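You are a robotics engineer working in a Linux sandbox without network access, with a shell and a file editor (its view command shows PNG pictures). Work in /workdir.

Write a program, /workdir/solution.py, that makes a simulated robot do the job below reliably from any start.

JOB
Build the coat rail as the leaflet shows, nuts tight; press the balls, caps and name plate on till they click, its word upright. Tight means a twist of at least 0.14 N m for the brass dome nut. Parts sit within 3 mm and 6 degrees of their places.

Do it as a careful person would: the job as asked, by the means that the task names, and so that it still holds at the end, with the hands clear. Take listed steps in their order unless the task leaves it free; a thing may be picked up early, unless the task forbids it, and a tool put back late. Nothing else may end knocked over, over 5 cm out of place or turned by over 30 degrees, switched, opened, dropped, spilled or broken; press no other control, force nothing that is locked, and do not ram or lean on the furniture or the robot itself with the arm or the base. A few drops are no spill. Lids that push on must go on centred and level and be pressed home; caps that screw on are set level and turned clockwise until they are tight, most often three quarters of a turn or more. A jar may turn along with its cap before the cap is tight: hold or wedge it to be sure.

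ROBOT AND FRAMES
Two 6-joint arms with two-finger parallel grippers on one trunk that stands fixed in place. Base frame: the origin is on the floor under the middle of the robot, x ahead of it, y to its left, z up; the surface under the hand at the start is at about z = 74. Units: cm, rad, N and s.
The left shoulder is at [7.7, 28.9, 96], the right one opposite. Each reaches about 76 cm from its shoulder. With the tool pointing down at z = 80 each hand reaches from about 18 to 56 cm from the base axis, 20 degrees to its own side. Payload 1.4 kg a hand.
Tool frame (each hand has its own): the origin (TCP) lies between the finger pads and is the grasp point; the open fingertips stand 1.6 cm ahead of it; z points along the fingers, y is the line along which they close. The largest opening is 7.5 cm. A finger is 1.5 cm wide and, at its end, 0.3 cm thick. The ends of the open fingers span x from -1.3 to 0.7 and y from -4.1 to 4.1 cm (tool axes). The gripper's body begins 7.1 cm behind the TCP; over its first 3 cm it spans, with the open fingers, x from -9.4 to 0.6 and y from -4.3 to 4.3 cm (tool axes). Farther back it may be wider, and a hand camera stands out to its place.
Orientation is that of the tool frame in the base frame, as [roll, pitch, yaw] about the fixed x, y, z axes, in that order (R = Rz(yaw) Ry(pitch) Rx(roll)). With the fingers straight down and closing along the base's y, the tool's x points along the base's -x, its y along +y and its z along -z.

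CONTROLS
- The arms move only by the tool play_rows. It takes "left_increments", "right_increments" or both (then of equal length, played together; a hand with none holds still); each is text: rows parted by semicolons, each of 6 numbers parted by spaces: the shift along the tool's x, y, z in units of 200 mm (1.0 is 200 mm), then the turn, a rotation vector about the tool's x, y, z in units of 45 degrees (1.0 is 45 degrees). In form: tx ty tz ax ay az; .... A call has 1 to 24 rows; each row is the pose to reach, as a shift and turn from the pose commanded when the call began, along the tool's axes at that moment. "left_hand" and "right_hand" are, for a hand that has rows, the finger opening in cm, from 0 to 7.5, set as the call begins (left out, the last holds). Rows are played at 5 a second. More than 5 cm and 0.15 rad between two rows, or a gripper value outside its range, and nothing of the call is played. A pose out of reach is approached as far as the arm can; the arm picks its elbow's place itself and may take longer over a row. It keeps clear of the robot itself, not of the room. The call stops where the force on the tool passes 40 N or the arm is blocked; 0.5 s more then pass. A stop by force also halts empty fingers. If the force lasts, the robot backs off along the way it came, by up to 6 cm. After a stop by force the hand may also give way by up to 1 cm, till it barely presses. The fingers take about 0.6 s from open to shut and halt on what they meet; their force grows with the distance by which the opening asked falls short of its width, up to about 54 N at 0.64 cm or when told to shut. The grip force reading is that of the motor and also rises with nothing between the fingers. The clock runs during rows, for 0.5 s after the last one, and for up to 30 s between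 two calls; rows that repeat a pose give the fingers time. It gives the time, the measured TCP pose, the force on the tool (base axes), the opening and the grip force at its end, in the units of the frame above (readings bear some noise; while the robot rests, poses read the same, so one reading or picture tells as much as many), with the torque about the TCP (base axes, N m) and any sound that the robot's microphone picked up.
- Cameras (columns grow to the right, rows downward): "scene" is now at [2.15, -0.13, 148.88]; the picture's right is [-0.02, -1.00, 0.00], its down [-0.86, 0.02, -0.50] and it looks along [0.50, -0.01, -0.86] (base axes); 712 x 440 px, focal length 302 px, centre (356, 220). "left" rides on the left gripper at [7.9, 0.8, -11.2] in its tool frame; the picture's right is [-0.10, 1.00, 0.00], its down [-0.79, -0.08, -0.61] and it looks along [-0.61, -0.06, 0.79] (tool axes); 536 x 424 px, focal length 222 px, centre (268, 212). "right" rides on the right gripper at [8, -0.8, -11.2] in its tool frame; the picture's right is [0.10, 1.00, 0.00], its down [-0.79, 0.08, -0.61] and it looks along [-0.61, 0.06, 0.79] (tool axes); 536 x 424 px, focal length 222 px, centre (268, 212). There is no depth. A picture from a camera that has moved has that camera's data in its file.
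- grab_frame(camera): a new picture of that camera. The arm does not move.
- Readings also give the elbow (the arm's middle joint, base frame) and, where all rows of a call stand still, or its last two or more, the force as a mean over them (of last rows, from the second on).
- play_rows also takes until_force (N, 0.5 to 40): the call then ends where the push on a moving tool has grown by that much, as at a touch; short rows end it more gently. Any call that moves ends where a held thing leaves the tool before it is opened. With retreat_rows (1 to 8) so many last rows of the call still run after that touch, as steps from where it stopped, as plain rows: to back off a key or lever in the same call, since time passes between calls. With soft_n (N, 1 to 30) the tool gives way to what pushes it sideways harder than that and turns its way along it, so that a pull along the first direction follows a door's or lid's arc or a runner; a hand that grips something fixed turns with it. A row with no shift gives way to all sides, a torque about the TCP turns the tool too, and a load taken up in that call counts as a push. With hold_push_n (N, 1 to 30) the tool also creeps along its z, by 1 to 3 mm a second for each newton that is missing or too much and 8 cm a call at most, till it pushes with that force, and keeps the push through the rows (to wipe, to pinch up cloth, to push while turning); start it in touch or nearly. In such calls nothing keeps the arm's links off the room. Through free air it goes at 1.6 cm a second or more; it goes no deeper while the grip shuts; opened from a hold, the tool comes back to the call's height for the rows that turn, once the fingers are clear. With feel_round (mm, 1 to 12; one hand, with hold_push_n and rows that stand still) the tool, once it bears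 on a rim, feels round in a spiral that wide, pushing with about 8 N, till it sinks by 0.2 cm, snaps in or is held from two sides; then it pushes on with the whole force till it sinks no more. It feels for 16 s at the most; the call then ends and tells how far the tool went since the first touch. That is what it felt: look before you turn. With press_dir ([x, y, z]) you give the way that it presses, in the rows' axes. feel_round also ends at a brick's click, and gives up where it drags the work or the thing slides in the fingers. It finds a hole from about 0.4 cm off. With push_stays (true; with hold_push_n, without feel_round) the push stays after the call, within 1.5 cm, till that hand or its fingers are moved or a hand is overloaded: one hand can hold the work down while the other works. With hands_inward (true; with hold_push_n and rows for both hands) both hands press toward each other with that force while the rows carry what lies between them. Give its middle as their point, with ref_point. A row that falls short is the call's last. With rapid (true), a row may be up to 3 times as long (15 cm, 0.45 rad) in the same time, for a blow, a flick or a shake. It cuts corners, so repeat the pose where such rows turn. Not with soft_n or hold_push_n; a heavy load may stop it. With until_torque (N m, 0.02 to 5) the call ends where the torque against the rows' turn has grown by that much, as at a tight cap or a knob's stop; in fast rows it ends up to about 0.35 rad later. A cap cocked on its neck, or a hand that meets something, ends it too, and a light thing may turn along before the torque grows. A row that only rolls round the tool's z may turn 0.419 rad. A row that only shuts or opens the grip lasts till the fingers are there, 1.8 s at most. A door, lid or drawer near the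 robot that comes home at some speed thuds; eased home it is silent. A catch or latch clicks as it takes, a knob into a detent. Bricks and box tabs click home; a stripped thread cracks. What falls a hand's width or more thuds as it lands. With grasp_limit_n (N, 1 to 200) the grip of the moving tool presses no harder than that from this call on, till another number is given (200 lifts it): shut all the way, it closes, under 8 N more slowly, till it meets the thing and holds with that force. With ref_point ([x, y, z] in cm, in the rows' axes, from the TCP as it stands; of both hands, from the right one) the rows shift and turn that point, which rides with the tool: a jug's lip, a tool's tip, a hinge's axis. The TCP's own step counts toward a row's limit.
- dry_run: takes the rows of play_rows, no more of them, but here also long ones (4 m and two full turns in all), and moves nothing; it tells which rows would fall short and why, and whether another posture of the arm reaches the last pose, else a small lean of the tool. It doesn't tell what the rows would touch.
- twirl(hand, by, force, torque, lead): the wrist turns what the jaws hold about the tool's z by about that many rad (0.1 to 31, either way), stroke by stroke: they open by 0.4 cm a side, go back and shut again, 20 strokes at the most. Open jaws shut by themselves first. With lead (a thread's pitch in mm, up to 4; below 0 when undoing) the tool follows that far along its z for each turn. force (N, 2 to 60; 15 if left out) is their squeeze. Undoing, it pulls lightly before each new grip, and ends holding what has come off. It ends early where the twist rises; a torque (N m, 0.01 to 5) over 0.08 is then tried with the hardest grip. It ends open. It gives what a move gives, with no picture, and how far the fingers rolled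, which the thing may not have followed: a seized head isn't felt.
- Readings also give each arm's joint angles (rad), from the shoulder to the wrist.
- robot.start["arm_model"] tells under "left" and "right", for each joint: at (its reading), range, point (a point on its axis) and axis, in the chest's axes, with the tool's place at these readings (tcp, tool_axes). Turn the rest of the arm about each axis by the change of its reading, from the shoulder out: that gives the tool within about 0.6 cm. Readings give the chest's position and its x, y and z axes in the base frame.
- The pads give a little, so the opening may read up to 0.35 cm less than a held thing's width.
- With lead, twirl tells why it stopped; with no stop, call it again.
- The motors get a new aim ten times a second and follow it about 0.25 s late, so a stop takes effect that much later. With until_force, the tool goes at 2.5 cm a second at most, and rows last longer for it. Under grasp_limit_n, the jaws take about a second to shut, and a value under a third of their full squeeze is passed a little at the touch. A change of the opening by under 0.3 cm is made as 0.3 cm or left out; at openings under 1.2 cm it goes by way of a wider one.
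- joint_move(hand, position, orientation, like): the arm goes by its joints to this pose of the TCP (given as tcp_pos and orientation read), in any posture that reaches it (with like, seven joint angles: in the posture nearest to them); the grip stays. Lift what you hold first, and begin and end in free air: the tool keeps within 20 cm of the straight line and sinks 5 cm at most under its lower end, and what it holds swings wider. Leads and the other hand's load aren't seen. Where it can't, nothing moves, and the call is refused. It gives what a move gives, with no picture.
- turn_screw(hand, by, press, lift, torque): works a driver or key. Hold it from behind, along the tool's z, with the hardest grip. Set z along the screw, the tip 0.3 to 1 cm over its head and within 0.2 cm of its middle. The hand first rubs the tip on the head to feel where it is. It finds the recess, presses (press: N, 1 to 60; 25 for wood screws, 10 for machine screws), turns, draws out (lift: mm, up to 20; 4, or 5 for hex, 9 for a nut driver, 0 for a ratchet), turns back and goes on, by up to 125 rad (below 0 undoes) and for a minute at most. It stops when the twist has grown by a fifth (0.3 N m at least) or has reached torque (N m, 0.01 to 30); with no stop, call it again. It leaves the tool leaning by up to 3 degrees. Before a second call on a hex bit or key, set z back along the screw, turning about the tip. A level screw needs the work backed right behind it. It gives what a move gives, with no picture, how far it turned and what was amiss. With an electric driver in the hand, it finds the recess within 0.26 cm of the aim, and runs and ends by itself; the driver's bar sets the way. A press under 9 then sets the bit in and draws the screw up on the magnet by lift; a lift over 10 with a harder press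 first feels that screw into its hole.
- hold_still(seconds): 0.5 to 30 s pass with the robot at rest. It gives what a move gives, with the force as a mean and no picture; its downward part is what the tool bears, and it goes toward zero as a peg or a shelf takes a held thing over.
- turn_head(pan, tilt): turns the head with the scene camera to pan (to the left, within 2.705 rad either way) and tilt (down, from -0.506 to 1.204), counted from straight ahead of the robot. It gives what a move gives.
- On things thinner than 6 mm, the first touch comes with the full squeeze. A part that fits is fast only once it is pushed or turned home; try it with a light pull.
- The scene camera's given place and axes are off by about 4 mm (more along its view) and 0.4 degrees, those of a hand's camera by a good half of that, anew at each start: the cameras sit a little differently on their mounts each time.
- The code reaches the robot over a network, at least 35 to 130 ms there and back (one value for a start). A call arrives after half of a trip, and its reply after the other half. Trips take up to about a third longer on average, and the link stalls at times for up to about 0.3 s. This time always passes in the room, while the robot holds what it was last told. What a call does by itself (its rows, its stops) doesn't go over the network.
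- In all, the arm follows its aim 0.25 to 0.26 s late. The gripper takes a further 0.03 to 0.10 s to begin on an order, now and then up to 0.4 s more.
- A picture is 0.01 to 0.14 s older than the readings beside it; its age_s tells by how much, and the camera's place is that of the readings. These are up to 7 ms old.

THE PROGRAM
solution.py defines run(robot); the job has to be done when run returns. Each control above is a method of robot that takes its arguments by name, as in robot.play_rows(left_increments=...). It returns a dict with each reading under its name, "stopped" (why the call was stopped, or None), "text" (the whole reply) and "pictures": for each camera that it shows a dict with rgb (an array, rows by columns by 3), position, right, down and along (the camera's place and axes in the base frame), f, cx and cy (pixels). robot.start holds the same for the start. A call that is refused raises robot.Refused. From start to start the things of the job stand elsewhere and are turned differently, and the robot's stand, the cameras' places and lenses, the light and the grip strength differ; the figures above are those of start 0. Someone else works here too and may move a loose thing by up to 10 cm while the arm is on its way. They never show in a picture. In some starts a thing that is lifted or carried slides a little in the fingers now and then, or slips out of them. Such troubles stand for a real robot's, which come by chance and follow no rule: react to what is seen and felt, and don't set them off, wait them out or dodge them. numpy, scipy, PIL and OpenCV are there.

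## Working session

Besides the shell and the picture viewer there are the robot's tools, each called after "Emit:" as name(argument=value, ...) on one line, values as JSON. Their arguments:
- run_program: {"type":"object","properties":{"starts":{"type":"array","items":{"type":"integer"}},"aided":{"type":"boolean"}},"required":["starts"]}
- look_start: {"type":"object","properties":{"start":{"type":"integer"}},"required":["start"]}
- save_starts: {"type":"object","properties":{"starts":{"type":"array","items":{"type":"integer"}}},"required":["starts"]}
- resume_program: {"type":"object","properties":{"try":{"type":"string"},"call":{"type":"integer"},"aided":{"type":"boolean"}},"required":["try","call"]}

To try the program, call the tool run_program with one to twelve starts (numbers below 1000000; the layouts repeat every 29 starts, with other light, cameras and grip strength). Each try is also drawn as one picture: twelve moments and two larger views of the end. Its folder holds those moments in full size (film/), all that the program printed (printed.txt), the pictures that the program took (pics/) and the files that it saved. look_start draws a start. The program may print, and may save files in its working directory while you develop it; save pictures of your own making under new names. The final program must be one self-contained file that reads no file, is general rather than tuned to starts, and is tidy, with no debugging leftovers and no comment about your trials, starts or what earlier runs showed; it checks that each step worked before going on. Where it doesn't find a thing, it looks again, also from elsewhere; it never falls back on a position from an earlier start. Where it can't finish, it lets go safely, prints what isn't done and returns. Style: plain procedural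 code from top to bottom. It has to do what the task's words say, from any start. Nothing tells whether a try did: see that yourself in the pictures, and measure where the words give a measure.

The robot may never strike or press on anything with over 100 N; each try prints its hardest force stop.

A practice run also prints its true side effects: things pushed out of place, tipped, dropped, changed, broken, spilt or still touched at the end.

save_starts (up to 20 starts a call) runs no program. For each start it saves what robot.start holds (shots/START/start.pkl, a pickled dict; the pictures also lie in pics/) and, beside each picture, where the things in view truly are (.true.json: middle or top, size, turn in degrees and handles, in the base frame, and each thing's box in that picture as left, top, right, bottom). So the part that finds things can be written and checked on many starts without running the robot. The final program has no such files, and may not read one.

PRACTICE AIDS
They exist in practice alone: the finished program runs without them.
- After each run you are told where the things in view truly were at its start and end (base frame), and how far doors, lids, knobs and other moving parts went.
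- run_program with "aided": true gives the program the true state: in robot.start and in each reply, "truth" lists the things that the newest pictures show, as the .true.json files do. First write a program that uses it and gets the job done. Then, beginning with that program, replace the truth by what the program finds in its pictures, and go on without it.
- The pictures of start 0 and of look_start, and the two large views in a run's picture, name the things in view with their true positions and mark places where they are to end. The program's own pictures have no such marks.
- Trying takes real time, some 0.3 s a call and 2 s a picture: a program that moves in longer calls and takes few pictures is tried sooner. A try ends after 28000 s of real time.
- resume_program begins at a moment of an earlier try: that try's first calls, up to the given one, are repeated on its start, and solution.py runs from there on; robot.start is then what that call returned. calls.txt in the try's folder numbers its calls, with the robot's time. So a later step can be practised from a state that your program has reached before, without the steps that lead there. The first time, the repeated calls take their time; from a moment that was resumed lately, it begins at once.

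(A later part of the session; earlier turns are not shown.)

```bash
cd /workdir/dev; cat m92_seat.py m93_run.py z2.py d_head.py
```

```text
# ---------------------------------------------------------------- the seats

# Where on its station each kind of part sits (x, z), how far it goes down over its stud,
# pin or clip, and the height below which it is surely over them.
SEATS = {"plate": (0.5, 0, 1.5, 0.45), "hook": (STUD_X, 0.4, 1.1, 0.27), "nut": (STUD_X, 0.83, 0.67, 0.67),
         "ball": (0, 0, 0.75, 0.4), "cap": (SCREW_X, 0, 0.5, 0.17), "name": (SCREW_X, 0, 0.4, 0.16)}


def fitted(kind, index):
    return next((part for part in W.fitted if (part.kind, part.index) == (kind, index)), None)


def on_rail(kind, index):
    """A seat's pose in the rail's frame."""
    if kind == "ball":
        return fitted("hook", index).on_rail @ pose(HOOK_TIP)
    return pose([SEATS[kind][0], {"cap": SCREWS, "name": [0]}.get(kind, STATIONS)[index], SEATS[kind][1]])


def landmarks(y, span):
    """The bare steel and the plates, nuts and caps near a place along the rail."""
    steel = []
    for piece in STEEL:
        at, level = piece.mean(0), 0
        for part in W.fitted:
            if part.kind != "ball" and abs(part.on_rail[1, 3] - at[1]) < 1:
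                level = max(level, {"plate": 0.4, "hook": 0.83}.get(part.kind, 9))
        if abs(at[1] - y) < span and piece[:, 2].max() > level + 0.2:
            steel.append(np.c_[piece[:, :2], np.maximum(piece[:, 2], level), piece[:, 2] > level])
    parts = [(material(part), [apply(on_rail(part.kind, part.index), SHAPES[part.kind][0])]) for part in W.fitted
             if part.kind in ("plate", "nut", "cap") and abs(part.on_rail[1, 3] - y) < span]
    return parts + ([("steel", steel)] if steel else [])


def look_at_rail(hand, local):
    """Pictures of a place on the rail, freed of the first joint's backlash, and the rail's pose in them."""
    for _ in range(3):
        views = look_round(hand, apply(W.rail @ local, 0.7 * UP), 3)
        t, quality = fit(views, landmarks(local[1, 3], 13), W.rail, [0.25, 0.25, 0.15, 0.002, 0.002, 0.003], (7, 4, 3, 2.5))
        note("   rail", (inverse(W.rail) @ t)[:3, 3], yaw_of(t) - yaw_of(W.rail), quality, np.array([v.swivel for v in views]) * 1e3)
        if np.median(quality) > 0.1:
            for view in views:
                view.pose = pose(arm_base(hand), rot(2, view.swivel)) @ shifted(view.pose, -arm_base(hand))
            return views, t
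    raise Trouble("the rail cannot be made out")


def find_seat(hand, kind, index):
    """Measures a seat.  Returns what marks it, the pose of that, and the seat's pose on it."""
    local = on_rail(kind, index)
    D.tag = "side"
    views, frame = look_at_rail(hand, local)
    if kind != "ball":
        return landmarks(local[1, 3], 13), frame, local
    neck = [("hook", SHAPES["hook"][1:])]
    frame = fit(views, neck, frame @ fitted("hook", index).on_rail, [0.1, 0.1, 0.1, 0.01, 0.01, 0.03], (4, 2.5), slack=5e-4)[0]
    end = [("hook", [np.c_[piece, piece[:, 2] > low]]) for piece, low in ((SHAPES["hook"][-1], 5.5), (HOOK_PIN, 6.1))]
    tip, quality = fit(views, end, frame, [0.06, 0.06, 0.06, 1e-4, 1e-4, 1e-4], (3, 2.5), slack=5e-4)
    note("   tip", apply(inverse(W.rail), apply(frame, HOOK_TIP)), (tip - frame)[:3, 3], quality)
    return neck, frame, inverse(frame) @ pose(apply(tip, HOOK_TIP))


def hover(index, models, frame, local):
    """Brings the held part down to just over its seat by sight.  Returns the seat as the hand sees it."""
    part, hand, kind = W.held, W.held.hand, W.held.kind
    cost = seat_effort(hand, kind, shifted(W.rail @ on_rail(kind, index), 0.2 * UP), part.grip, obstacles())[0]
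    if not np.isfinite(cost.min()):
        raise Trouble("the %s is not held fit for its seat" % kind)
    local = local @ TURNS[kind][cost.argmin()]
    ends = {"plate": [(-1.2, 0), (1.2, 0)], "hook": [(-2.4, 0), (0, 0)], "name": [(0, -1.2), (0, 1.2)]}
    points = np.pad(ends.get(kind, [(0, 0)]), ((0, 0), (0, 1)))
    seat, least = frame @ local, SEATS[kind][2] + 0.35
    travel(hand, shifted(seat, (least + 1.5) * UP) @ inverse(part.in_hand))
    D.tag = "hover"
    for tries, rise in enumerate([1, 0.6, 0.3, 0] + [0.8, 0.5, 0.25, 0] * 2):
        play(hand, [shifted(seat, (least + rise) * UP) @ inverse(part.in_hand)])
        seen, quality = as_seen(look_at_held(), models, frame)
        seat = seen @ local
        miss = apply(tool(hand) @ part.in_hand, points) - apply(seat, points)
        note("   hover", miss.ravel(), (seen - frame)[:3, 3], quality, desc(tool(hand)))
        if rise == 0 and np.linalg.norm(miss[:, :2], axis=1).max() < 0.08 + 0.01 * tries:
            break
    return seat


def status(what, seat):
    hand = W.held.hand
    note("   " + what, (tool(hand) @ W.held.in_hand - seat)[:3, 3], "F", force(hand), "T", np.array(W.reply[hand + "_torque"]), "gap", gap(hand))
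    D.rows.append((what, D.calls, hand, W.held.kind, W.aim[hand], read_pose(hand), force(hand), W.reply[hand + "_torque"]))


def about(t, centre, angles):
    """A pose turned clockwise about an upright axis."""
    return pose(centre, rot(2, -np.asarray(angles))) @ shifted(t, -centre)


def work_down(seat):
    """Lowers the held part; where it bears too early, taps round with it till it sinks on.

    Returns whether it got down over its stud, pin or clip."""
    hand, kind = W.held.hand, W.held.kind
    start, inward = aimed(hand), np.arctan2(*(arm_base(hand) - seat[:3, 3])[1::-1])
    heights, bias = [], np.zeros(3)
    for tap in range(16):
        if tap:
            wanted = rot(2, inward + 2.4 * (tap - 1)) @ [0.11 * np.sqrt(tap), 0, 0]
            twist = 0 if kind in ROUND else 0.035 * np.sin(1.7 * (tap - 1))
            touch = shifted(about(start, seat[:3, 3], twist), wanted + bias + (aimed(hand) - start)[2, 3] * UP)
            play(hand, [shifted(aimed(hand), 0.9 * UP), *shifted(touch, np.outer([0.9, 0.45], UP))], free=False)
            bias += 0.5 * (wanted - (tool(hand) @ W.held.in_hand - seat)[:3, 3]) * [1, 1, 0]
        heights.append(lower(seat, -0.6, 4))
        status("tap %d %.2f" % (tap, heights[-1]), seat)
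        if not holds():
            raise Trouble("the %s has slipped" % kind)
        if W.snapped or heights[-1] < SEATS[kind][3] or (kind in ("cap", "name") and heights[-1] < np.median(heights) - 0.2):
            return True
    return False


def press_on(seat):
    """Presses a ball, a cap or the name plate home, ever harder.  Returns whether it snapped in."""
    hand = W.held.hand
    if not work_down(seat):
        return False
    # The wrist gives way across this line, and is led that way to keep the push upright.
    start, stiff = aimed(hand), unit(tool(hand)[:3, :3] @ (HAND + WRIST * UP))
    for _ in range(22):
        if W.snapped or force(hand)[2] > 32 or np.linalg.norm(force(hand)) > 37 or height_over(seat) < -1.2:
            break
        aside = force(hand) * [1, 1, 0]
        if not play(hand, [shifted(aimed(hand), (aside - (aside @ stiff) * stiff) / 30 - 0.25 * UP)], free=False):
            break
        status("push", seat)
    if W.snapped:
        return True
    play(hand, line(aimed(hand), start, 0.7), free=False)
    let_go(hand)
    raise Trouble("a %s does not snap in" % W.parts[-1].kind)


def is_fast():
    """Whether the held part resists a light pull."""
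    hand = W.held.hand
    start = tool(hand)
    play(hand, [start], free=False)
    play(hand, line(start, shifted(start, 0.9 * UP), 0.3), free=False)
    note("   pull", (tool(hand) - start)[:3, 3], force(hand))
    fast = (tool(hand)[2, 3] - start[2, 3]) + force(hand)[2] / 15 < 0.35
    if fast:
        play(hand, [start], free=False)
    return fast


def turned_from(start, hand):
    """How far a hand is turned clockwise from a pose."""
    return (1 - turn_of(tool(hand)[:3, :3] @ start[:3, :3].T)[2]) % (2 * np.pi) - 1


def screw_on(seat):
    """Starts a nut on its stud and turns it down, stroke by stroke.  Returns whether it got tight."""
    part, hand = W.held, W.held.hand
    steps, cost = free_strokes(effort(hand, shifted(seat, 0.2 * UP) @ TURNS["nut"] @ inverse(part.in_hand), part.grip.width, obstacles()))
    first = cost.argmin()
    span, begun = np.radians(10 * steps[first]), wrap(-np.radians(10 * first))
    lower(seat, -0.1, 5)
    centre = (tool(hand) @ part.in_hand)[:3, 3]
    start, turned, stops = about(tool(hand), centre, -begun), max(span - begun, 0), 0
    play(hand, about(aimed(hand), centre, np.linspace(0, turned, int(turned / 0.13) + 2)), free=False, until_torque=0.3)
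    status("started %.2f %.2f" % (span, begun), seat)
    if not is_fast():
        return False
    angles = np.linspace(0, span, int(span / 0.26) + 2)
    for _ in range(150):
        stroke = about(shifted(start, -min(turned / 63, 0.55) * UP), centre, angles)
        back = stroke[angles < turned_from(start, hand) - 0.05][::-1]
        play(hand, np.r_[[aimed(hand)], back, stroke[:1]], 3.1, free=False, rapid=True)
        if stops:
            play(hand, stroke[:1], 0, free=False)
            free = play(hand, about(stroke[0], centre, np.arange(0.06, min(span, 0.9), 0.06)), free=False, until_torque=0.2)
        else:
            free = play(hand, np.r_[stroke[[0, 0]], stroke], 0, free=False, rapid=True, until_torque=0.14)
        status("stroke %.1f %.2f %s" % (turned, turned_from(start, hand), free), seat)
        gained = turned_from(start, hand)
        turned += gained
        if not holds():
            raise Trouble("a nut has come off")
        stops = 0 if free else stops + 1
        if stops >= (3 if turned > 30 else 8) and gained < 0.2:
            return True
    let_go(hand)
    raise Trouble("a nut does not get tight")


def on_seat(kind, index):
    """The part that is seen to lie on a seat, or None."""
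    local = on_rail(kind, index)
    part = SimpleNamespace(kind=kind, colour=PLATES[index] if kind == "plate" else None, index=index,
                           hand=nearest_hand(apply(W.rail, local[:3, 3])))
    D.tag = "check"
    for _ in range(3 if W.fast or W.snapped else 1):
        views, frame = look_at_rail(part.hand, local)
        spread = [0.3, 0.3, 0.3, 0.03, 0.03, 1e-4 if kind in ROUND else 0.05]
        part.pose, quality = fit(views, outline(part), frame @ local @ pose(0.2 * UP), spread, (9, 6, 4, 2.5), slack=5e-4)
        part.off = inverse(frame @ local) @ part.pose
        note("check", kind, index, part.off[:3, 3], turn_of(part.off[:3, :3]), quality); truth(part.pose, kind)
        if np.median(quality) > 0.2:
            part.on_rail = local @ part.off
            return part
    W.fast = W.snapped = False
    return None


def is_home(part):
    """Whether a part that lies on its seat is fast and in its place."""
    in_place = np.abs(part.off[:3, 3]).max() < 0.3 and np.linalg.norm(turn_of(part.off[:3, :3])) < 0.15
    return W.snapped if part.kind in ("ball", "cap", "name") else in_place and (W.fast or part.kind != "nut")


# ------------------------------------------------------------------ the job

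FITTING = {"plate": work_down, "hook": work_down, "nut": screw_on, "ball": press_on, "cap": press_on, "name": press_on}
# The leaflet's steps, in their order.
STEPS = [(kind, index) for kind in FITTING for index in range({"cap": 2, "name": 1}.get(kind, 4))]


def recover():
    """Frees the hand after a mishap; what it still holds goes on the table."""
    hand = W.working
    if hand is None:
        return
    W.lost = tool(hand)[:3, 3]
    lift(hand, 3)
    if not holds():
        W.held = None
        return
    part = W.held
    spots, crowding = free_spots(part.kind, obstacles())
    rests = rot(2, np.radians(np.arange(0, 360, 15)))[:, None] @ np.array(RESTS[part.kind])
    places = resting(part.kind, rests, spots[:, None, None])
    try:
        put_down(places.reshape(-1, 4, 4), (crowding[:, None, None] - places[..., 2, 2]).ravel())
    except Trouble as trouble:
        note("TROUBLE in recover", trouble)
        if holds():
            lower(pose(TABLE * UP), -2, 4)
            let_go(hand)
        W.held = None


def fit_part(kind, index, part):
    """Fits a part to its seat: the one that already lies there, or else a loose one."""
    seat, view = W.rail @ on_rail(kind, index), look_from_head()
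    W.parts = find_parts(view)
    if part is None:
        part = find_loose(view, kind, PLATES[index] if kind == "plate" else None, seat[:3, 3])
    else:
        W.parts = [one for one in W.parts if np.linalg.norm(middle_of(one) - middle_of(part)) > 2] + [part]
        if not is_on(part, seat):
            examine(part, part.hand)
    lies_on = is_on(part, seat)
    way = approach(part, seat) if lies_on else make_ready(part, seat)
    marks = find_seat(way.hand, kind, index)
    grasp(part, way)
    W.fast = lies_on and FITTING[kind](shifted(way.pose, (seat - way.pose)[2, 3] * UP))
    for _ in range(3):
        if not W.fast:
            take_up()
            seat = hover(index, *marks)
            checkpoint("hover %s %d" % (kind, index))
            W.fast = FITTING[kind](seat)
    if not W.fast:
        raise Trouble("a %s does not go on" % kind)
    let_go(part.hand)


def do_step(kind, index):
    """Tries a step, each time in a somewhat different way, till its part is fast and seen in its place."""
    W.fast, W.snapped, W.mirages, W.lost = False, False, [], W.rail[:3, 3]
    for attempt in range(TRIES):
        W.whim = min(0.4 * attempt, 2)
        try:
            part = on_seat(kind, index) if attempt else None
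            if part is None or not is_home(part):
                fit_part(kind, index, part)
                part = on_seat(kind, index)
            if part is None or not is_home(part):
                raise Trouble("the %s does not sit in its place" % kind)
            part.pose = W.rail @ part.on_rail
            W.fitted.append(part)
            return
        except (Trouble, W.robot.Refused) as trouble:
            note("TROUBLE", trouble)
            last = trouble
            recover()
    raise Trouble(last)


TRIES = 8

def main(robot):
    begin(robot)
    calibrate()
    checkpoint("calibrated")
    failed = []
    for kind, index in STEPS:
        if kind in ("hook", "nut", "ball") and not fitted({"hook": "plate", "nut": "hook", "ball": "nut"}[kind], index):
            continue
        try:
            do_step(kind, index)
        except Trouble as e:
            note("GAVE UP", kind, index, e); failed.append((kind, index))
        checkpoint("done %s %d" % (kind, index))
    park()
    print("failed", failed)

def run(robot):
    harness(robot, main)


import pickle, time, os, sys, traceback
np.set_printoptions(precision=3, suppress=True, linewidth=200)
D = SimpleNamespace(calls=0, log=None, views=[], rows=[], t0=time.time())


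def note(*a):
    if D.log is None:
        D.log = open("log.txt", "a") if "/runs/" in os.getcwd() else sys.stdout
    clock = W.reply["clock"] if hasattr(W, "reply") else 0
    print("[%d %.0f]" % (D.calls, clock), *[("%.3f" % x if isinstance(x, float) else x) for x in a], file=D.log, flush=True)


class _Proxy:
    def __init__(self, robot):
        self._r, self.start, self.Refused = robot, robot.start, robot.Refused

    def __getattr__(self, name):
        f = getattr(self._r, name)

        def call(**k):
            r = f(**k)
            D.calls += 1
            ex = [l for l in r["text"].split("\n") if not l.startswith(("clock", "left_", "right_", "chest", "head pan", "left joints allow", "right joints allow", "taken", "hardest press", "stops so far"))]
            if ex and name != "grab_frame":
                note("   >>", name, {a: b for a, b in k.items() if "increments" not in a}, ex)
            if r.get("truth"):
                D.truth = r["truth"]
            return r
        return call


_grab = grab


def grab(camera):
    v = _grab(camera)
    v.n = len(D.views)
    v.tag = getattr(D, "tag", "")
    v.truth = getattr(D, "truth", None)
    D.views.append({k: x for k, x in vars(v).items() if k != "rgb"})
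    v.errors = D.views[-1]["errors"] = dict(W.errors)
    return v


def desc(t):
    return 'yaw %.0f pitch %.0f' % (np.degrees(np.arctan2(-t[0, 1], t[1, 1])), np.degrees(np.arctan2(-t[2, 0], -t[2, 2])))


def truth(t, kind):
    c = apply(t, MIDDLE[kind])
    T = [a for a in getattr(D, "truth", None) or [] if dict(plate="back", name="name").get(kind, kind) in a["name"]]
    if T:
        a = min(T, key=lambda a: np.linalg.norm(a["centre"] - c))
        note("      truth", a["centre"], "err", (c - a["centre"]).round(2), "yaw", a["yaw"], "tilt", a["tilt"])


def checkpoint(name):
    os.makedirs("ck", exist_ok=True)
    state = {k: x for k, x in vars(W).items() if k not in ("robot", "reply")}
    state["reply"] = {k: x for k, x in W.reply.items() if k != "pictures"}
    pickle.dump(state, open("ck/%d.pkl" % D.calls, "wb"))
    if name.startswith("done"):
        pickle.dump(D.views, open("views.pkl", "wb"))
    note("CHECKPOINT", name, "call", D.calls, "cpu %.0f real %.0f" % (time.process_time(), time.time() - D.t0))


def restore(robot, run, call):
    near = max(c for c in (int(f[:-4]) for f in os.listdir("/workdir/runs/%s/ck" % run)) if c <= call)
    W.rng, W.whim, W.mirages, W.snapped = np.random.default_rng(0), 0.0, [], False
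    vars(W).update(pickle.load(open("/workdir/runs/%s/ck/%d.pkl" % (run, near), "rb")))
    W.robot = robot
    if "left_tcp_pos" in robot.start:
        was, W.reply = W.reply, robot.start
        for hand in SIDE:
            if near != call or np.abs(np.subtract(was[hand + "_tcp_pos"], W.reply[hand + "_tcp_pos"])).max() > 0.4:
                W.aim[hand] = read_pose(hand)
    D.calls = call


def harness(robot, main):
    try:
        main(_Proxy(robot))
    except Exception:
        note(traceback.format_exc())
        print("CRASH", traceback.format_exc()[-300:])
    finally:
        pickle.dump(D.views, open("views.pkl", "wb"))
        pickle.dump(D.rows, open("rows.pkl", "wb"))
        note("END cpu %.0f real %.0f" % (time.process_time(), time.time() - D.t0))


def load_views(run, which=None):
    import glob
    meta = pickle.load(open("/workdir/runs/%s/views.pkl" % run, "rb"))
    files = [f for f in sorted(glob.glob("/workdir/runs/%s/pics/*.png" % run), key=lambda f: int(os.path.basename(f).split("_")[0])) if not os.path.basename(f).startswith("000")]
    files = files[len(files) - len(meta):]
    out = []
    for i, (m, f) in enumerate(zip(meta, files)):
        if which is None or i in which:
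            v = SimpleNamespace(**m)
            v.rgb, v.file = cv2.imread(f)[:, :, ::-1].copy(), f
            out.append(v)
    return out


def load_state(run, call=None):
    W.rng, W.whim, W.mirages, W.snapped = np.random.default_rng(0), 0.0, [], False
    calls = sorted(int(f[:-4]) for f in os.listdir("/workdir/runs/%s/ck" % run))
    vars(W).update(pickle.load(open("/workdir/runs/%s/ck/%d.pkl" % (run, calls[0] if call is None else calls[call] if call < 0 else call), "rb")))
```

```bash
cd /workdir/dev; cat m5_fit.py m7_space.py m8_examine.py
```

```text
# -------------------------------------------------------- fitting outlines

def contour(view, shape, t, spacing=2.0):
    """Spots on a shape's outline: its own points there, their pixels and the outward normals.

    Corners with a fourth number 0 mark an edge that does not show."""
    points, normals, edges = [shape[0][:0]], [np.zeros((0, 2))], []
    for piece in shape:
        pixels = project(view, apply(t, piece[:, :3]))
        if pixels.min() < -300 or pixels.max() > 1000:
            continue
        order = cv2.convexHull(pixels.astype(np.float32), returnPoints=False)[:, 0]
        order = np.r_[order, order[0]]
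        sides = np.diff(pixels[order], axis=0)
        ends = np.r_[0, np.cumsum(np.hypot(*sides.T) + 1e-9)]
        at = np.arange(0.5, ends[-1] / spacing) * spacing
        k = np.searchsorted(ends, at) - 1
        share = ((at - ends[k]) / (ends[k + 1] - ends[k]))[:, None]
        outward = unit(sides @ [[0, -1], [1, 0]])
        points.append(piece[order[k]] * (1 - share) + piece[order[k + 1]] * share)
        normals.append(outward[k])
        edges.append((outward, (outward * pixels[order[:-1]]).sum(1)))
    points, normals = np.concatenate(points), np.concatenate(normals)
    pixels = project(view, apply(t, points[:, :3]))
    keep = sample(view.free, pixels, cv2.INTER_NEAREST) > 0
    if points.shape[1] == 4:
        points, keep = points[:, :3], keep & (points[:, 3] > 0.15)
    for outward, limit in edges if len(edges) > 1 else []:
        keep &= ((pixels + 0.7 * normals) @ outward.T - limit).max(1) > 0
    return points[keep], pixels[keep], normals[keep]


def paint(view, shape, t, margin=0):
    """Mask of the pixels that a shape covers."""
    mask = np.zeros(view.rgb.shape[:2], np.uint8)
    for piece in shape:
        pixels = project(view, apply(t, piece))
        if pixels.min() > -900:
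            cv2.fillConvexPoly(mask, cv2.convexHull(np.round(pixels).astype(np.int32)), 1)
    return cv2.dilate(mask, np.ones((2 * margin + 1,) * 2, np.uint8))


def prepare(view):
    """Adds the balanced colours, and the mask of what the robot leaves free."""
    view.colours = balanced(view)
    view.free = np.pad(np.ones(np.subtract(view.rgb.shape[:2], 6), np.uint8), 3)
    if view.camera != "scene":
        view.free &= 1 - paint(view, finger_shape(view.gap), view.tool, 3)
    else:
        cube = slab(4.5, 4.5, -4.5, 4.5, 4)
        links = [np.r_[cube + a, cube + b] for joints in view.arms for a, b in zip(joints, joints[1:])]
        view.free &= 1 - paint(view, links, np.eye(4))
    return view


def edge_scores(view, material, pixels, normals, reach):
    """How much each offset along the normals looks like the material's border, from 0 to 1."""
    n = int(2 * reach)
    colours = sample(view.colours, pixels[:, None] + np.arange(-n - 6, n + 7)[:, None] / 2 * normals[:, None])
    tones = colours @ np.array([[0.3, 1.2, -1.5], [0.4, 0, 3], [0.3, -1.2, -1.5]], np.float32)
    step = np.linalg.norm(tones[:, 8:-4] - tones[:, 4:-8], axis=-1)
    step = (step / (0.1 + cv2.dilate(step, np.ones((1, 9))))) ** 2
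    like = cv2.blur(likeness(material, colours), (3, 1))
    inside, outside = like[:, 2:-10], like[:, 10:-2]
    return np.arange(-n, n + 1) / 2, step * np.clip(0.25 + 0.75 * inside - 0.5 * outside, 0, 1).astype(np.float32)


def fit(views, models, t, spread, reaches=(6, 3, 2.5), axes=np.eye(3), slack=0.002):
    """Moves a pose till its models' outlines lie on the pictures' edges.

    models lists (material, shape); spread is how far the pose may be off along
    and about the axes.  The first joint's backlash lets each picture be off by
    the angle slack; the angle found is noted as its swivel.  Returns the pose and
    how well it fits in each picture."""
    middle = apply(t, np.concatenate([piece[:, :3] for _, shape in models for piece in shape]).mean(0))
    stiffness = np.r_[spread, np.full(len(views), slack + 1e-6)] ** -2.0
    x = np.zeros(len(stiffness))

    def moved(swivel=0.0, pivot=np.zeros(3)):
        own = pose(middle + axes @ x[:3], turn(axes @ x[3:6])) @ shifted(t, -middle)
        return pose(pivot, rot(2, -swivel)) @ shifted(own, -pivot)

    for reach in reaches:
        slopes, scores, owners = [], [], []
        for i, view in enumerate(views):
            pivot = arm_base(view.camera) if view.camera in SIDE else np.zeros(3)
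            now = moved(x[6 + i], pivot)
            for material, shape in models:
                points, pixels, normals = contour(view, shape, now)
                if len(points):
                    points = apply(now, points)
                    depth = (points - view.pose[:3, 3]) @ view.pose[:3, 2]
                    slope = np.c_[normals * view.f, -((pixels - view.centre) * normals).sum(1)]
                    slope = slope @ view.pose[:3, :3].T / depth[:, None]
                    swivel = np.outer(np.cross(slope, points - pivot)[:, 2], np.eye(len(views))[i])
                    slopes.append(np.c_[slope @ axes, np.cross(points - middle, slope) @ axes, swivel])
                    offsets, score = edge_scores(view, material, pixels, normals, reach)
                    scores.append(score)
                    owners += [i] * len(score)
        if not slopes:
            return t, np.zeros(len(views))
        slopes, scores, change = np.concatenate(slopes), np.concatenate(scores), 0 * x
        for blur in np.geomspace(reach / 2, max(reach / 6, 0.7), 10):
            weights = scores * np.exp(-0.5 * ((offsets - (slopes @ change)[:, None]) / blur) ** 2) / blur
            change = np.linalg.solve(slopes.T * weights.sum(1) @ slopes + np.diag(stiffness),
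                                     slopes.T @ (weights @ offsets) - stiffness * x)
        x = x + change
    for view, swivel in zip(views, x[6:]):
        view.swivel = swivel
    found = sample(scores, np.c_[2 * (slopes @ change - offsets[0]), np.arange(len(scores))])
    return moved(), np.bincount(owners, found, len(views)) / (np.bincount(owners, minlength=len(views)) + 5)


# ------------------------------------------------- keeping clear of things

def boxes_of(shape, t, rounded=0.0):
    """Boxes round a shape's pieces: frame, half sizes and the radius of the edges."""
    halves = [np.ptp(piece, axis=0) / 2 for piece in shape]
    return [(t @ pose(piece.min(0) + half), half, rounded * half.min()) for piece, half in zip(shape, halves)]


def part_boxes(parts, *but):
    return [box for part in parts if not any(part is one for one in but)
            for box in boxes_of(SHAPES[part.kind], part.pose, 0.8)]


def fixed_boxes():
    boxes = [box for name, shape in FIXTURES.items() for box in boxes_of(shape, getattr(W, name))]
    boxes += boxes_of([slab(1.5, 21.5, 0, 30.5, at=(0.7, 0, 0))], W.leaflet @ pose(axes=rot(1, np.pi / 6)))
    return boxes + boxes_of(BODY, np.eye(4)) + part_boxes(W.fitted)


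def obstacles(*but):
    return fixed_boxes() + part_boxes(W.parts, *but)


def hand_balls(opening):
    """Spheres (x, y, z, radius) that fill the fingers, the gripper's body, the wrist and the camera."""
    balls = []
    for z in (1.5, 1.1, 0.6, 0, -0.8, -1.7, -2.8, -4, -5.3):
        least, thin, thick = (np.interp(-z, -FINGER[:, 0], column) for column in FINGER.T[1:])
        n = int((FINGER_EDGE - least - thick) / max(thin, 0.6)) + 2
        row = np.linspace((least + thin / 2, thin / 2), (FINGER_EDGE - thick / 2, thick / 2), n)
        balls += [(x, side * (opening / 2 + radius), z, radius) for side in (1, -1) for x, radius in row]
    balls += [(x, y, -7.6, 1.6) for x in (-7.9, -5.5, -3.1, -0.8) for y in (-2.9, -1, 1, 2.9)]
    balls += [(-4.4, 0, z, 3.6) for z in (-11, -15, -19, -23)] + [(x, 0, -11.7, 1.1) for x in (0, 2, 4, 6)]
    return np.array(balls + [(8.4, 0, -11.6, 2.0)])


def part_balls(kind, t):
    """Spheres along a part's surface."""
    points = np.concatenate(SHAPES[kind])
    points = points[np.unique(np.round(points / 0.8), axis=0, return_index=True)[1]]
    if kind in ("plate", "name"):
        points = np.concatenate([MIDDLE[kind] + (points - MIDDLE[kind]) * [a, b, 1] for a in (1, 0.4) for b in (1, 0.4)])
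    return np.c_[apply(t, points), np.zeros(len(points))]


def clearance(t, balls, boxes, most=2.0):
    """How far spheres that ride on poses stay from the boxes, up to a most."""
    points = apply(t, balls[:, :3]).reshape(-1, 3)
    radii = np.tile(balls[:, 3], len(points) // len(balls))
    least = np.full(len(points), most)
    order = np.argsort(points[:, 2] - radii)
    points, radii = points[order], radii[order]
    low, high = points.min(0) - radii.max(), points.max(0) + radii.max()
    for frame, half, radius in boxes:
        middle, reach = frame[:3, 3], np.abs(frame[:3, :3]) @ half + most
        if (middle + reach > low).all() and (middle - reach < high).all():
            n = np.searchsorted(points[:, 2] - radii, middle[2] + reach[2])
            near = np.flatnonzero((np.abs(points[:n, 0] - middle[0]) < reach[0] + radii[:n])
                                  & (np.abs(points[:n, 1] - middle[1]) < reach[1] + radii[:n]))
            out = np.abs((points[near] - middle) @ frame[:3, :3]) - half + radius
            far = np.linalg.norm(np.maximum(out, 0), axis=1) + np.minimum(out.max(1), 0) - radius - radii[near]
            least[order[near]] = np.minimum(least[order[near]], far)
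    return least.reshape(t.shape[:-2] + (-1,)).min(-1)


def carried_balls(hand, opening=None):
    """The spheres of a hand and of what it holds."""
    balls = hand_balls(gap(hand) if opening is None else opening)
    if W.held and W.held.hand == hand:
        balls = np.r_[balls, part_balls(W.held.kind, W.held.in_hand)]
    return balls


# --------------------------------------------------------------- travelling

def other(hand):
    return "right" if hand == "left" else "left"


def reach_room(hand, t):
    """How far the joints are from their ends at these poses; below 0 is out of reach or near the other hand."""
    apart = np.linalg.norm((t - parking(other(hand)))[..., :2, 3], axis=-1)
    return np.where(apart > 20, joint_room(motors_for(hand, t)), -1)


def in_reach(hand, t, room=0.05):
    return reach_room(hand, t) > room


def joint_path(hand, corners, step, spin):
    """True poses along straight ways in the joints, spaced evenly in time."""
    fine = np.concatenate([np.linspace(a, b, 30, endpoint=False) for a, b in zip(corners, corners[1:])] + [corners[-1:]])
    shifts, turns = steps_between(true_pose(hand, fine))
    time = np.r_[0, np.cumsum(np.maximum(shifts / step, turns / spin) + 1e-9)]
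    paces = np.arange(int(time[-1]) + 3)
    paces = np.minimum(np.minimum(0.5 + 0.5 * paces, 0.2 + 0.35 * paces[::-1]), 1)
    at = np.cumsum(paces) / paces.sum() * time[-1]
    return true_pose(hand, np.stack([np.interp(at, time, joint) for joint in fine.T], 1))


def raised(hand, t, by):
    """Joint angles with the tool that much higher, and drawn in or out as far as the reach requires."""
    outward = unit((t[:3, 3] - arm_base(hand)) * [1, 1, 0])
    q = motors_for(hand, shifted(t, by * UP + np.outer([0, -0.25, 0.25, -0.5, 0.5, -1, 1, -1.5], by * outward)))
    return q[np.argmax(joint_room(q) > 0)] if (joint_room(q) > 0).any() else motors_for(hand, t)


def route(hand, target, balls, boxes):
    """The joint corners of the lowest way that keeps clear of the boxes, and by how much it does."""
    start, best = aimed(hand), (-np.inf, None)
    ends = np.minimum(clearance(np.array([start, target]), balls, boxes) - 0.25, 1.3)
    heights = np.array([start[2, 3], target[2, 3]])
    for level in [0, *(heights.min() + np.array([1.5, 3, 5, 7, 9, 12, 16, 20, 25]))]:
        rises = np.maximum(level - heights, 0)
        corners = np.array([motors_for(hand, start), raised(hand, start, rises[0]),
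                            raised(hand, target, rises[1]), motors_for(hand, target)])
        path = joint_path(hand, corners, 0.8, 0.06)
        away = [np.linalg.norm(path[:, :3, 3] - end[:3, 3], axis=1) for end in (start, target)]
        needed = np.minimum(np.minimum(ends[0] + 0.1 * away[0], ends[1] + 0.1 * away[1]), 1.3)
        spare = (clearance(path, balls, boxes) - needed).min()
        if spare > best[0] + 0.05:
            best = spare, corners
        if spare > 0:
            break
    return best[1], best[0]


def travel(hand, target, opening=None):
    """Takes a hand to a pose over and round whatever is in the way."""
    if not in_reach(hand, target, 0):
        raise Trouble("a place is out of reach")
    if W.working != hand:
        park()
        W.working = hand
    corners, spare = route(hand, target, carried_balls(hand, opening), obstacles())
    if spare < -1.2:
        raise Trouble("there is no clear way")
    path = joint_path(hand, corners, 3.0 if W.held else 4.5, 0.14)
    if not play(hand, np.r_[path, path[-1:]], opening) and np.linalg.norm((tool(hand) - target)[:3, 3]) > 1.5:
        raise Trouble("the arm was stopped on its way")


def park():
    if W.working:
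        travel(W.working, parking(W.working))
    W.working = None


def aimed_at(hand, point, rolls, near, far):
    """Random tool poses with these rolls, whose camera has a point in its free field at such a distance."""
    n, outward = len(rolls), np.arctan2(*(point - arm_base(hand))[1::-1])
    axes = pointing(outward, W.rng.uniform(-0.5, 1.1, n), W.rng.uniform(-0.5, 0.5, n)) @ rot(2, rolls)
    camera = pose(axes=axes) @ mount(hand)
    ray = unit(camera[:, :3, :3] @ W.rng.uniform([-0.5, -0.62, 1], [0.5, -0.42, 1], (n, 3))[..., None] @ [1])
    t = pose(point - ray * W.rng.uniform(near, far, (n, 1)) - camera[:, :3, 3], axes)
    return t[in_reach(hand, t, 0.08) & (np.abs(motors_for(hand, t)[:, 4]) < 0.45) & (ray[:, 2] < -0.3)]


def viewpoints(hand, point, count, overhead):
    """Tool poses from which a hand's camera has free and well spread views of a point, close by or from high above."""
    t = aimed_at(hand, point, W.rng.uniform(-1.7, 1.7, 2000), *((27, 36) if overhead else (14, 28)))[:500]
    boxes = obstacles()
    t = t[clearance(t, hand_balls(4), boxes) > 1.5] if len(t) else t
    if not len(t):
        raise Trouble("a place cannot be looked at")
    eyes = (t @ mount(hand))[:, :3, 3] - point
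    sights = pose(point + unit(eyes)[:, None] * np.arange(2, 12, 0.7)[:, None])
    hidden = clearance(sights, np.zeros((1, 4)), boxes).min(1) < 0.4
    q, last, chosen, steep = motors_for(hand, t), motors(hand), [], unit(eyes)[:, 2]
    cost = np.linalg.norm(eyes, axis=1) / 7 + 3 * hidden + 3 * ramp(steep, 0.55, 0.2) + 2 * ramp(q[:, 2], 1, 0.6)
    for _ in range(count):
        apart = np.arccos(np.clip(unit(eyes) @ unit(eyes[chosen]).T, -1, 1)).min(1, initial=0.9)
        chosen.append(np.argmin(cost + 0.3 * np.abs(q - last).max(1) - 4 * apart - 15 * overhead * steep))
        last = q[chosen[-1]]
    return t[chosen]


def look_round(hand, point, count, overhead=False):
    views = []
    for t in viewpoints(hand, point, count, overhead):
        travel(hand, t, 4)
        views.append(prepare(grab(hand)))
    return views


def look_from_head():
    park()
    return prepare(grab("scene"))


def calibration_tour(hand):
    """Poses of all kinds from which a hand's camera sees the fixtures."""
    spots = [apply(W.rail, [-2, y * SIDE[hand], 0]) for y in (15, 5, -5)]
    spots += [W.rack[:3, 3], apply(W.rack, [0, 9, 0])] if hand == "left" else [W.board[:3, 3]] * 2
    boxes, poses, n, rng = obstacles(), [], 500, W.rng
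    for k, roll in enumerate(np.linspace(-1.7, 1.7, 16)):
        spot = spots[3 * k % 5]
        outward = np.arctan2(*(spot - arm_base(hand))[1::-1])
        axes = pointing(outward, rng.uniform(-0.3, 0.8, n), rng.uniform(-0.35, 0.35, n)) @ rot(2, roll)
        camera = pose(axes=axes) @ MOUNT[hand]
        ray = unit(camera[:, :3, 2] - 0.5 * camera[:, :3, 1])
        t = pose(spot + rng.normal(size=(n, 3)) * [2, 2, 0] - ray * rng.uniform(19, 28, (n, 1)) - camera[:, :3, 3], axes)
        t = t[in_reach(hand, t, 0.1) & (t[:, 2, 3] > 84) & (ray[:, 2] < -0.7)][:40]
        poses += list(t[clearance(t, hand_balls(7.5) + [0, 0, 0, 2.5], boxes) > 1.9][:1]) if len(t) else []
    return poses


def survey():
    """Finds the fixtures and the parts with the head, which then stays as it is.  Returns its picture."""
    for pan, tilt in ((0.25, 1.0), (0.1, 1.05), (0.4, 0.95), (0.25, 1.15), (0.2, 0.85)):
        W.robot.turn_head(pan=pan, tilt=tilt)
        W.reply = W.robot.hold_still(seconds=0.5)
        view = look_from_head()
        try:
            find_fixtures(view)
        except Trouble:
            continue
        W.parts = find_parts(view)
        return view
    raise Trouble("the rail, the rack or the peg board is not to be seen")


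def calibrate():
    """Finds the errors of the arms and the head, and with them the true places of the fixtures."""
    for hand in SIDE:
        play(hand, joint_path(hand, np.array([motors(hand), motors_for(hand, parking(hand))]), 4.5, 0.14))
    views = [survey()]
    for _ in range(3):
        for hand in SIDE:
            for t in calibration_tour(hand):
                try:
                    travel(hand, t)
                    views.append(grab(hand))
                except Trouble:
                    lift(hand, 3)
        if adjust_bundle(views):
            find_fixtures(views[0])
            W.parts = find_parts(views[0])
            near = [prepare(view) for view in views[1::2]]
            t, quality = fit(near, landmarks(0, 30), W.rail, [0.5, 0.5, 0.15, 1e-3, 1e-3, 0.02], (10, 6, 4, 2.5), slack=5e-4)
            note("rail", (inverse(W.rail) @ t)[:3, 3], yaw_of(t) - yaw_of(W.rail), quality)
            W.rail = t
            return
    raise Trouble("the arms could not be calibrated")


# ------------------------------------------------- measuring a part closely

# The name plate's lettering, a sign to the millimetre.
WORD = np.pad([[".+#".index(sign) for sign in row] for row in """
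.++++....++#++...+++#+..++#++++..+##+.
+#####..+#####+..+####+.+#####++#####+
##++##+.###+##+..+####+.+####+.+##+###
##..+#+.##+.+##..+####+...##+..+#+.+##
##..+#+.##+.+##..+#+##+...##+..+##+...
##..+++.##+.+##..##++##...##+..+###+..
##......##+.+##..##++##...##+...+###+.
##......##+.+##..##.+##...##+....+###.
##..+...##+.+##..##..##...##+.....+###
##..##+.##+.+##..##..##...##+..+++.+##
##..##+.##+.+##.+######+..##+..+##..##
##..##+.##+.+##.+######+..##+..+##..##
###+##+.+##+##+.+##..##+..##+..+##+###
+#####..+#####+.+##..##+..##+...#####+
.++++.....+#+...+++..+++..+++....+##+.
""".split()], ((1, 1), (2, 2))).ravel()
WORD_SPOTS = -level_grid(pose([0, 0, -1.0]), 0.8, 2.05, 0.1).reshape(-1, 3)


def word_misses(view, t):
    """How a picture differs from the lettering for poses of the name plate; 2 in squares is no likeness."""
    pixels = project(view, apply(t, WORD_SPOTS))
    free = sample(view.free, pixels, cv2.INTER_NEAREST)[0]
    seen, wanted = (unit(free * (x - (free * x).sum(-1, keepdims=True) / max(free.sum(), 1)))
                    for x in (sample(view.colours[..., 1].copy(), pixels), -WORD))
    return seen - wanted


def fit_word(view, t, span):
    """Moves the name plate in its own plane till its lettering lies on that in a picture."""
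    x, steps = np.zeros(3), np.diag([0.04, 0.04, 0.02])

    def moved(x):
        return t @ pose(x * [1, 1, 0], rot(2, x[..., 2]))

    for yaw in (0, -0.07, 0.07):
        tries = np.r_[[x], level_grid(pose([0, 0, yaw]), span, span, 0.12).reshape(-1, 3)]
        x = tries[(word_misses(view, moved(tries)) ** 2).sum(1).argmin()]
    for _ in range(5):
        misses = word_misses(view, moved(x + np.r_[0 * steps[:1], steps, -steps]))
        slopes = (misses[1:4] - misses[4:]) / (2 * steps.sum(1, keepdims=True))
        x = x - np.linalg.solve(slopes @ slopes.T + np.eye(3), slopes @ misses[0])
    return moved(x), 1 - (misses[0] ** 2).sum() / 2


def find_word(views, t):
    """The name plate's pose near this one, by its lettering, and how well that shows in each picture."""
    ways = [[fit_word(view, t @ pose(axes=rot(2, yaw)), 0.6) for view in views] for yaw in (0, np.pi)]
    poses, quality = map(np.array, zip(*max(ways, key=lambda fits: sum(q for _, q in fits))))
    weights = ramp(quality, 0.5, 0.8) + 1e-6
    centres = apply(poses, UP)
    sights = unit(centres - [view.pose[:3, 3] for view in views])
    across = weights[:, None, None] * (1.002 * np.eye(3) - sights[:, None] * sights[..., None])
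    centre = np.linalg.solve(across.sum(0), (across @ centres[..., None]).sum(0))[:, 0]
    axes = Rotation.from_matrix(poses[:, :3, :3]).mean(weights).as_matrix()
    return pose(centre - axes[:, 2], axes), quality


def outline(part):
    return [("china" if part.kind in ("ball", "name") else material(part), SHAPES[part.kind])]


def tilted(kind, middle, axis):
    """The poses of a round part with this middle and axis; its y axis lies level."""
    x, y, z = np.moveaxis(axis, -1, 0)
    axes = rot(2, np.arctan2(y, x)) @ rot(1, np.arctan2(np.hypot(x, y), z))
    return pose(middle - axes @ MIDDLE[kind], axes)


# Points round a circle, each with a 1 appended, and evenly spread directions from straight up on.
CIRCLE = lathe([(1, 1)], n=48)
DIRECTIONS = rot(2, 2.39996 * np.arange(1200)) @ rot(1, np.arccos(np.linspace(1, -1, 1200))) @ UP


def robust_circles(radii, trust, tolerances):
    """The shifts and sizes of the circles that best suit rows of radii, and what is left of those."""
    left = radii - np.median(radii, -1, keepdims=True)
    for tolerance in tolerances:
        weights = trust / (1 + (left / tolerance) ** 2) + 1e-4
        circles = np.linalg.solve(CIRCLE.T * weights[..., None, :] @ CIRCLE, ((weights * radii) @ CIRCLE)[..., None])[..., 0]
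        left = radii - circles @ CIRCLE.T
    return circles, left


def rim(view, name, middle):
    """A round part's outline: its middle, the picture's axes there, and all round its radius and how sure that is."""
    along = unit(middle - view.pose[:3, 3])
    right = unit(np.cross(view.pose[:3, 1], along))
    across, shift = np.array([right, np.cross(along, right)]), np.zeros(2)
    for reach in (0.5, 0.35, 0.3):
        middle = middle + shift @ across
        pixels, beyond = (project(view, middle + radius * CIRCLE[:, :2] @ across) for radius in (1.05, 1.15))
        scale = 10 * np.linalg.norm(beyond - pixels, axis=1)
        offsets, scores = edge_scores(view, name, pixels, unit(beyond - pixels), np.ceil(2 * reach * scale.mean()) / 2)
        trust = scores.max(1) * sample(view.free, pixels, cv2.INTER_NEAREST)
        peak = np.maximum(scores - 0.6 * scores.max(1, keepdims=True), 0) + 1e-9
        peak *= np.abs(offsets - offsets[scores.argmax(1), None]) < 1.6
        radii = 1.05 + peak @ offsets / peak.sum(1) / scale
        shift = robust_circles(radii, trust, (0.3, 0.15, 0.15))[0][:2]
    return middle, across, radii, trust


def axis_misfit(view, part, middle):
    """For each direction of a round part's axis: how ill its outline suits a picture, and how plainly its hole shows."""
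    kind = part.kind
    middle, across, radii, trust = rim(view, outline(part)[0][0], middle)
    sight = middle - view.pose[:3, 3]
    cosines = (DIRECTIONS @ unit(CIRCLE[:, :2] @ across - sight / (sight @ sight)).T)[..., None]
    radius, height = np.transpose(ROUND[kind])
    widths = (cosines * (height - MIDDLE[kind][2]) + np.sqrt(np.abs(1 - cosines ** 2)) * radius).max(-1)
    model = np.min([np.roll(widths, k, -1) / CIRCLE[k, 0] for k in range(-6, 7)], 0)
    circles, left = robust_circles(radii - model, trust, (0.15, 0.06, 0.04))
    misfit = np.log1p((left / 0.025) ** 2) @ trust + np.minimum((circles[:, 2] / 0.04) ** 2, 20)
    poses = tilted(kind, middle + circles[:, :2] @ across, DIRECTIONS)
    hole, *ring = UNDERSIDES[kind]
    inner, outer = (np.sort(sample(view.colours[..., 1].copy(), project(view, apply(poses, lathe(np.c_[pair, [0, 0]], n=8)))))
                    for pair in ((0.35 * hole, 0.7 * hole), ring))
    facing = ramp(DIRECTIONS @ unit(sight), 0.2, 0.45) * sample(view.free, project(view, poses[:, :3, 3]), cv2.INTER_NEAREST)
    return misfit, facing * (np.clip(1 - inner[:, :8].mean(1) / (outer[:, 1] + 0.01), 0, 0.35) - 0.1)


def locate_round(views, part, t):
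    """A round part's pose near this one, with the way that it points."""
    kind = part.kind
    middle = apply(fit(views, outline(part), t, [0.3, 0.3, 0.3, 1e-4, 1e-4, 1e-4])[0], MIDDLE[kind])
    misfit, hole = np.sum([axis_misfit(view, part, middle) for view in views], 0)
    misfit[[0, -1]] *= 0.85
    axis = DIRECTIONS[np.argmin(misfit - 100 * hole)]
    D.info = misfit - 100 * hole
    t = tilted(kind, middle, UP if axis[2] > np.cos(0.15) else axis)
    return fit(views, outline(part), t, [0.4, 0.4, 0.4, 1e-4, 1e-4, 1e-4], (7, 4, 2.5))


def locate(views, part):
    """A part's pose in pictures from a hand, and how well it fits each."""
    kind, middle = part.kind, apply(part.pose, MIDDLE[part.kind])
    name = outline(part)[0][0]
    sights = [(view, likeness_map(view, name)) for view in views]
    if kind in ROUND:
        return locate_round(views, part, match(sights, kind, tilted(kind, middle, UP), 1.25, 1.75)[1])
    tries = [match(sights, kind, pose(middle, rot(2, yaw)) @ shifted(part.pose, -middle), 1.25, 0.75) for yaw in (0, -0.15, 0.15)]
    if max(score for score, _ in tries) < 0.6:
        tries.append(search(sights, kind, project(views[0], middle), 2.5))
    t = max(tries, key=lambda pair: pair[0])[1]
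    lean = 1e-4 if kind == "name" else 0.04
    t, quality = fit(views, outline(part), t, [0.4, 0.4, 0.4, lean, lean, 0.12], (8, 5, 3, 2.5))
    D.info = [round(score, 2) for score, _ in tries]
    return find_word(views, t) if kind == "name" else (t, quality)
```

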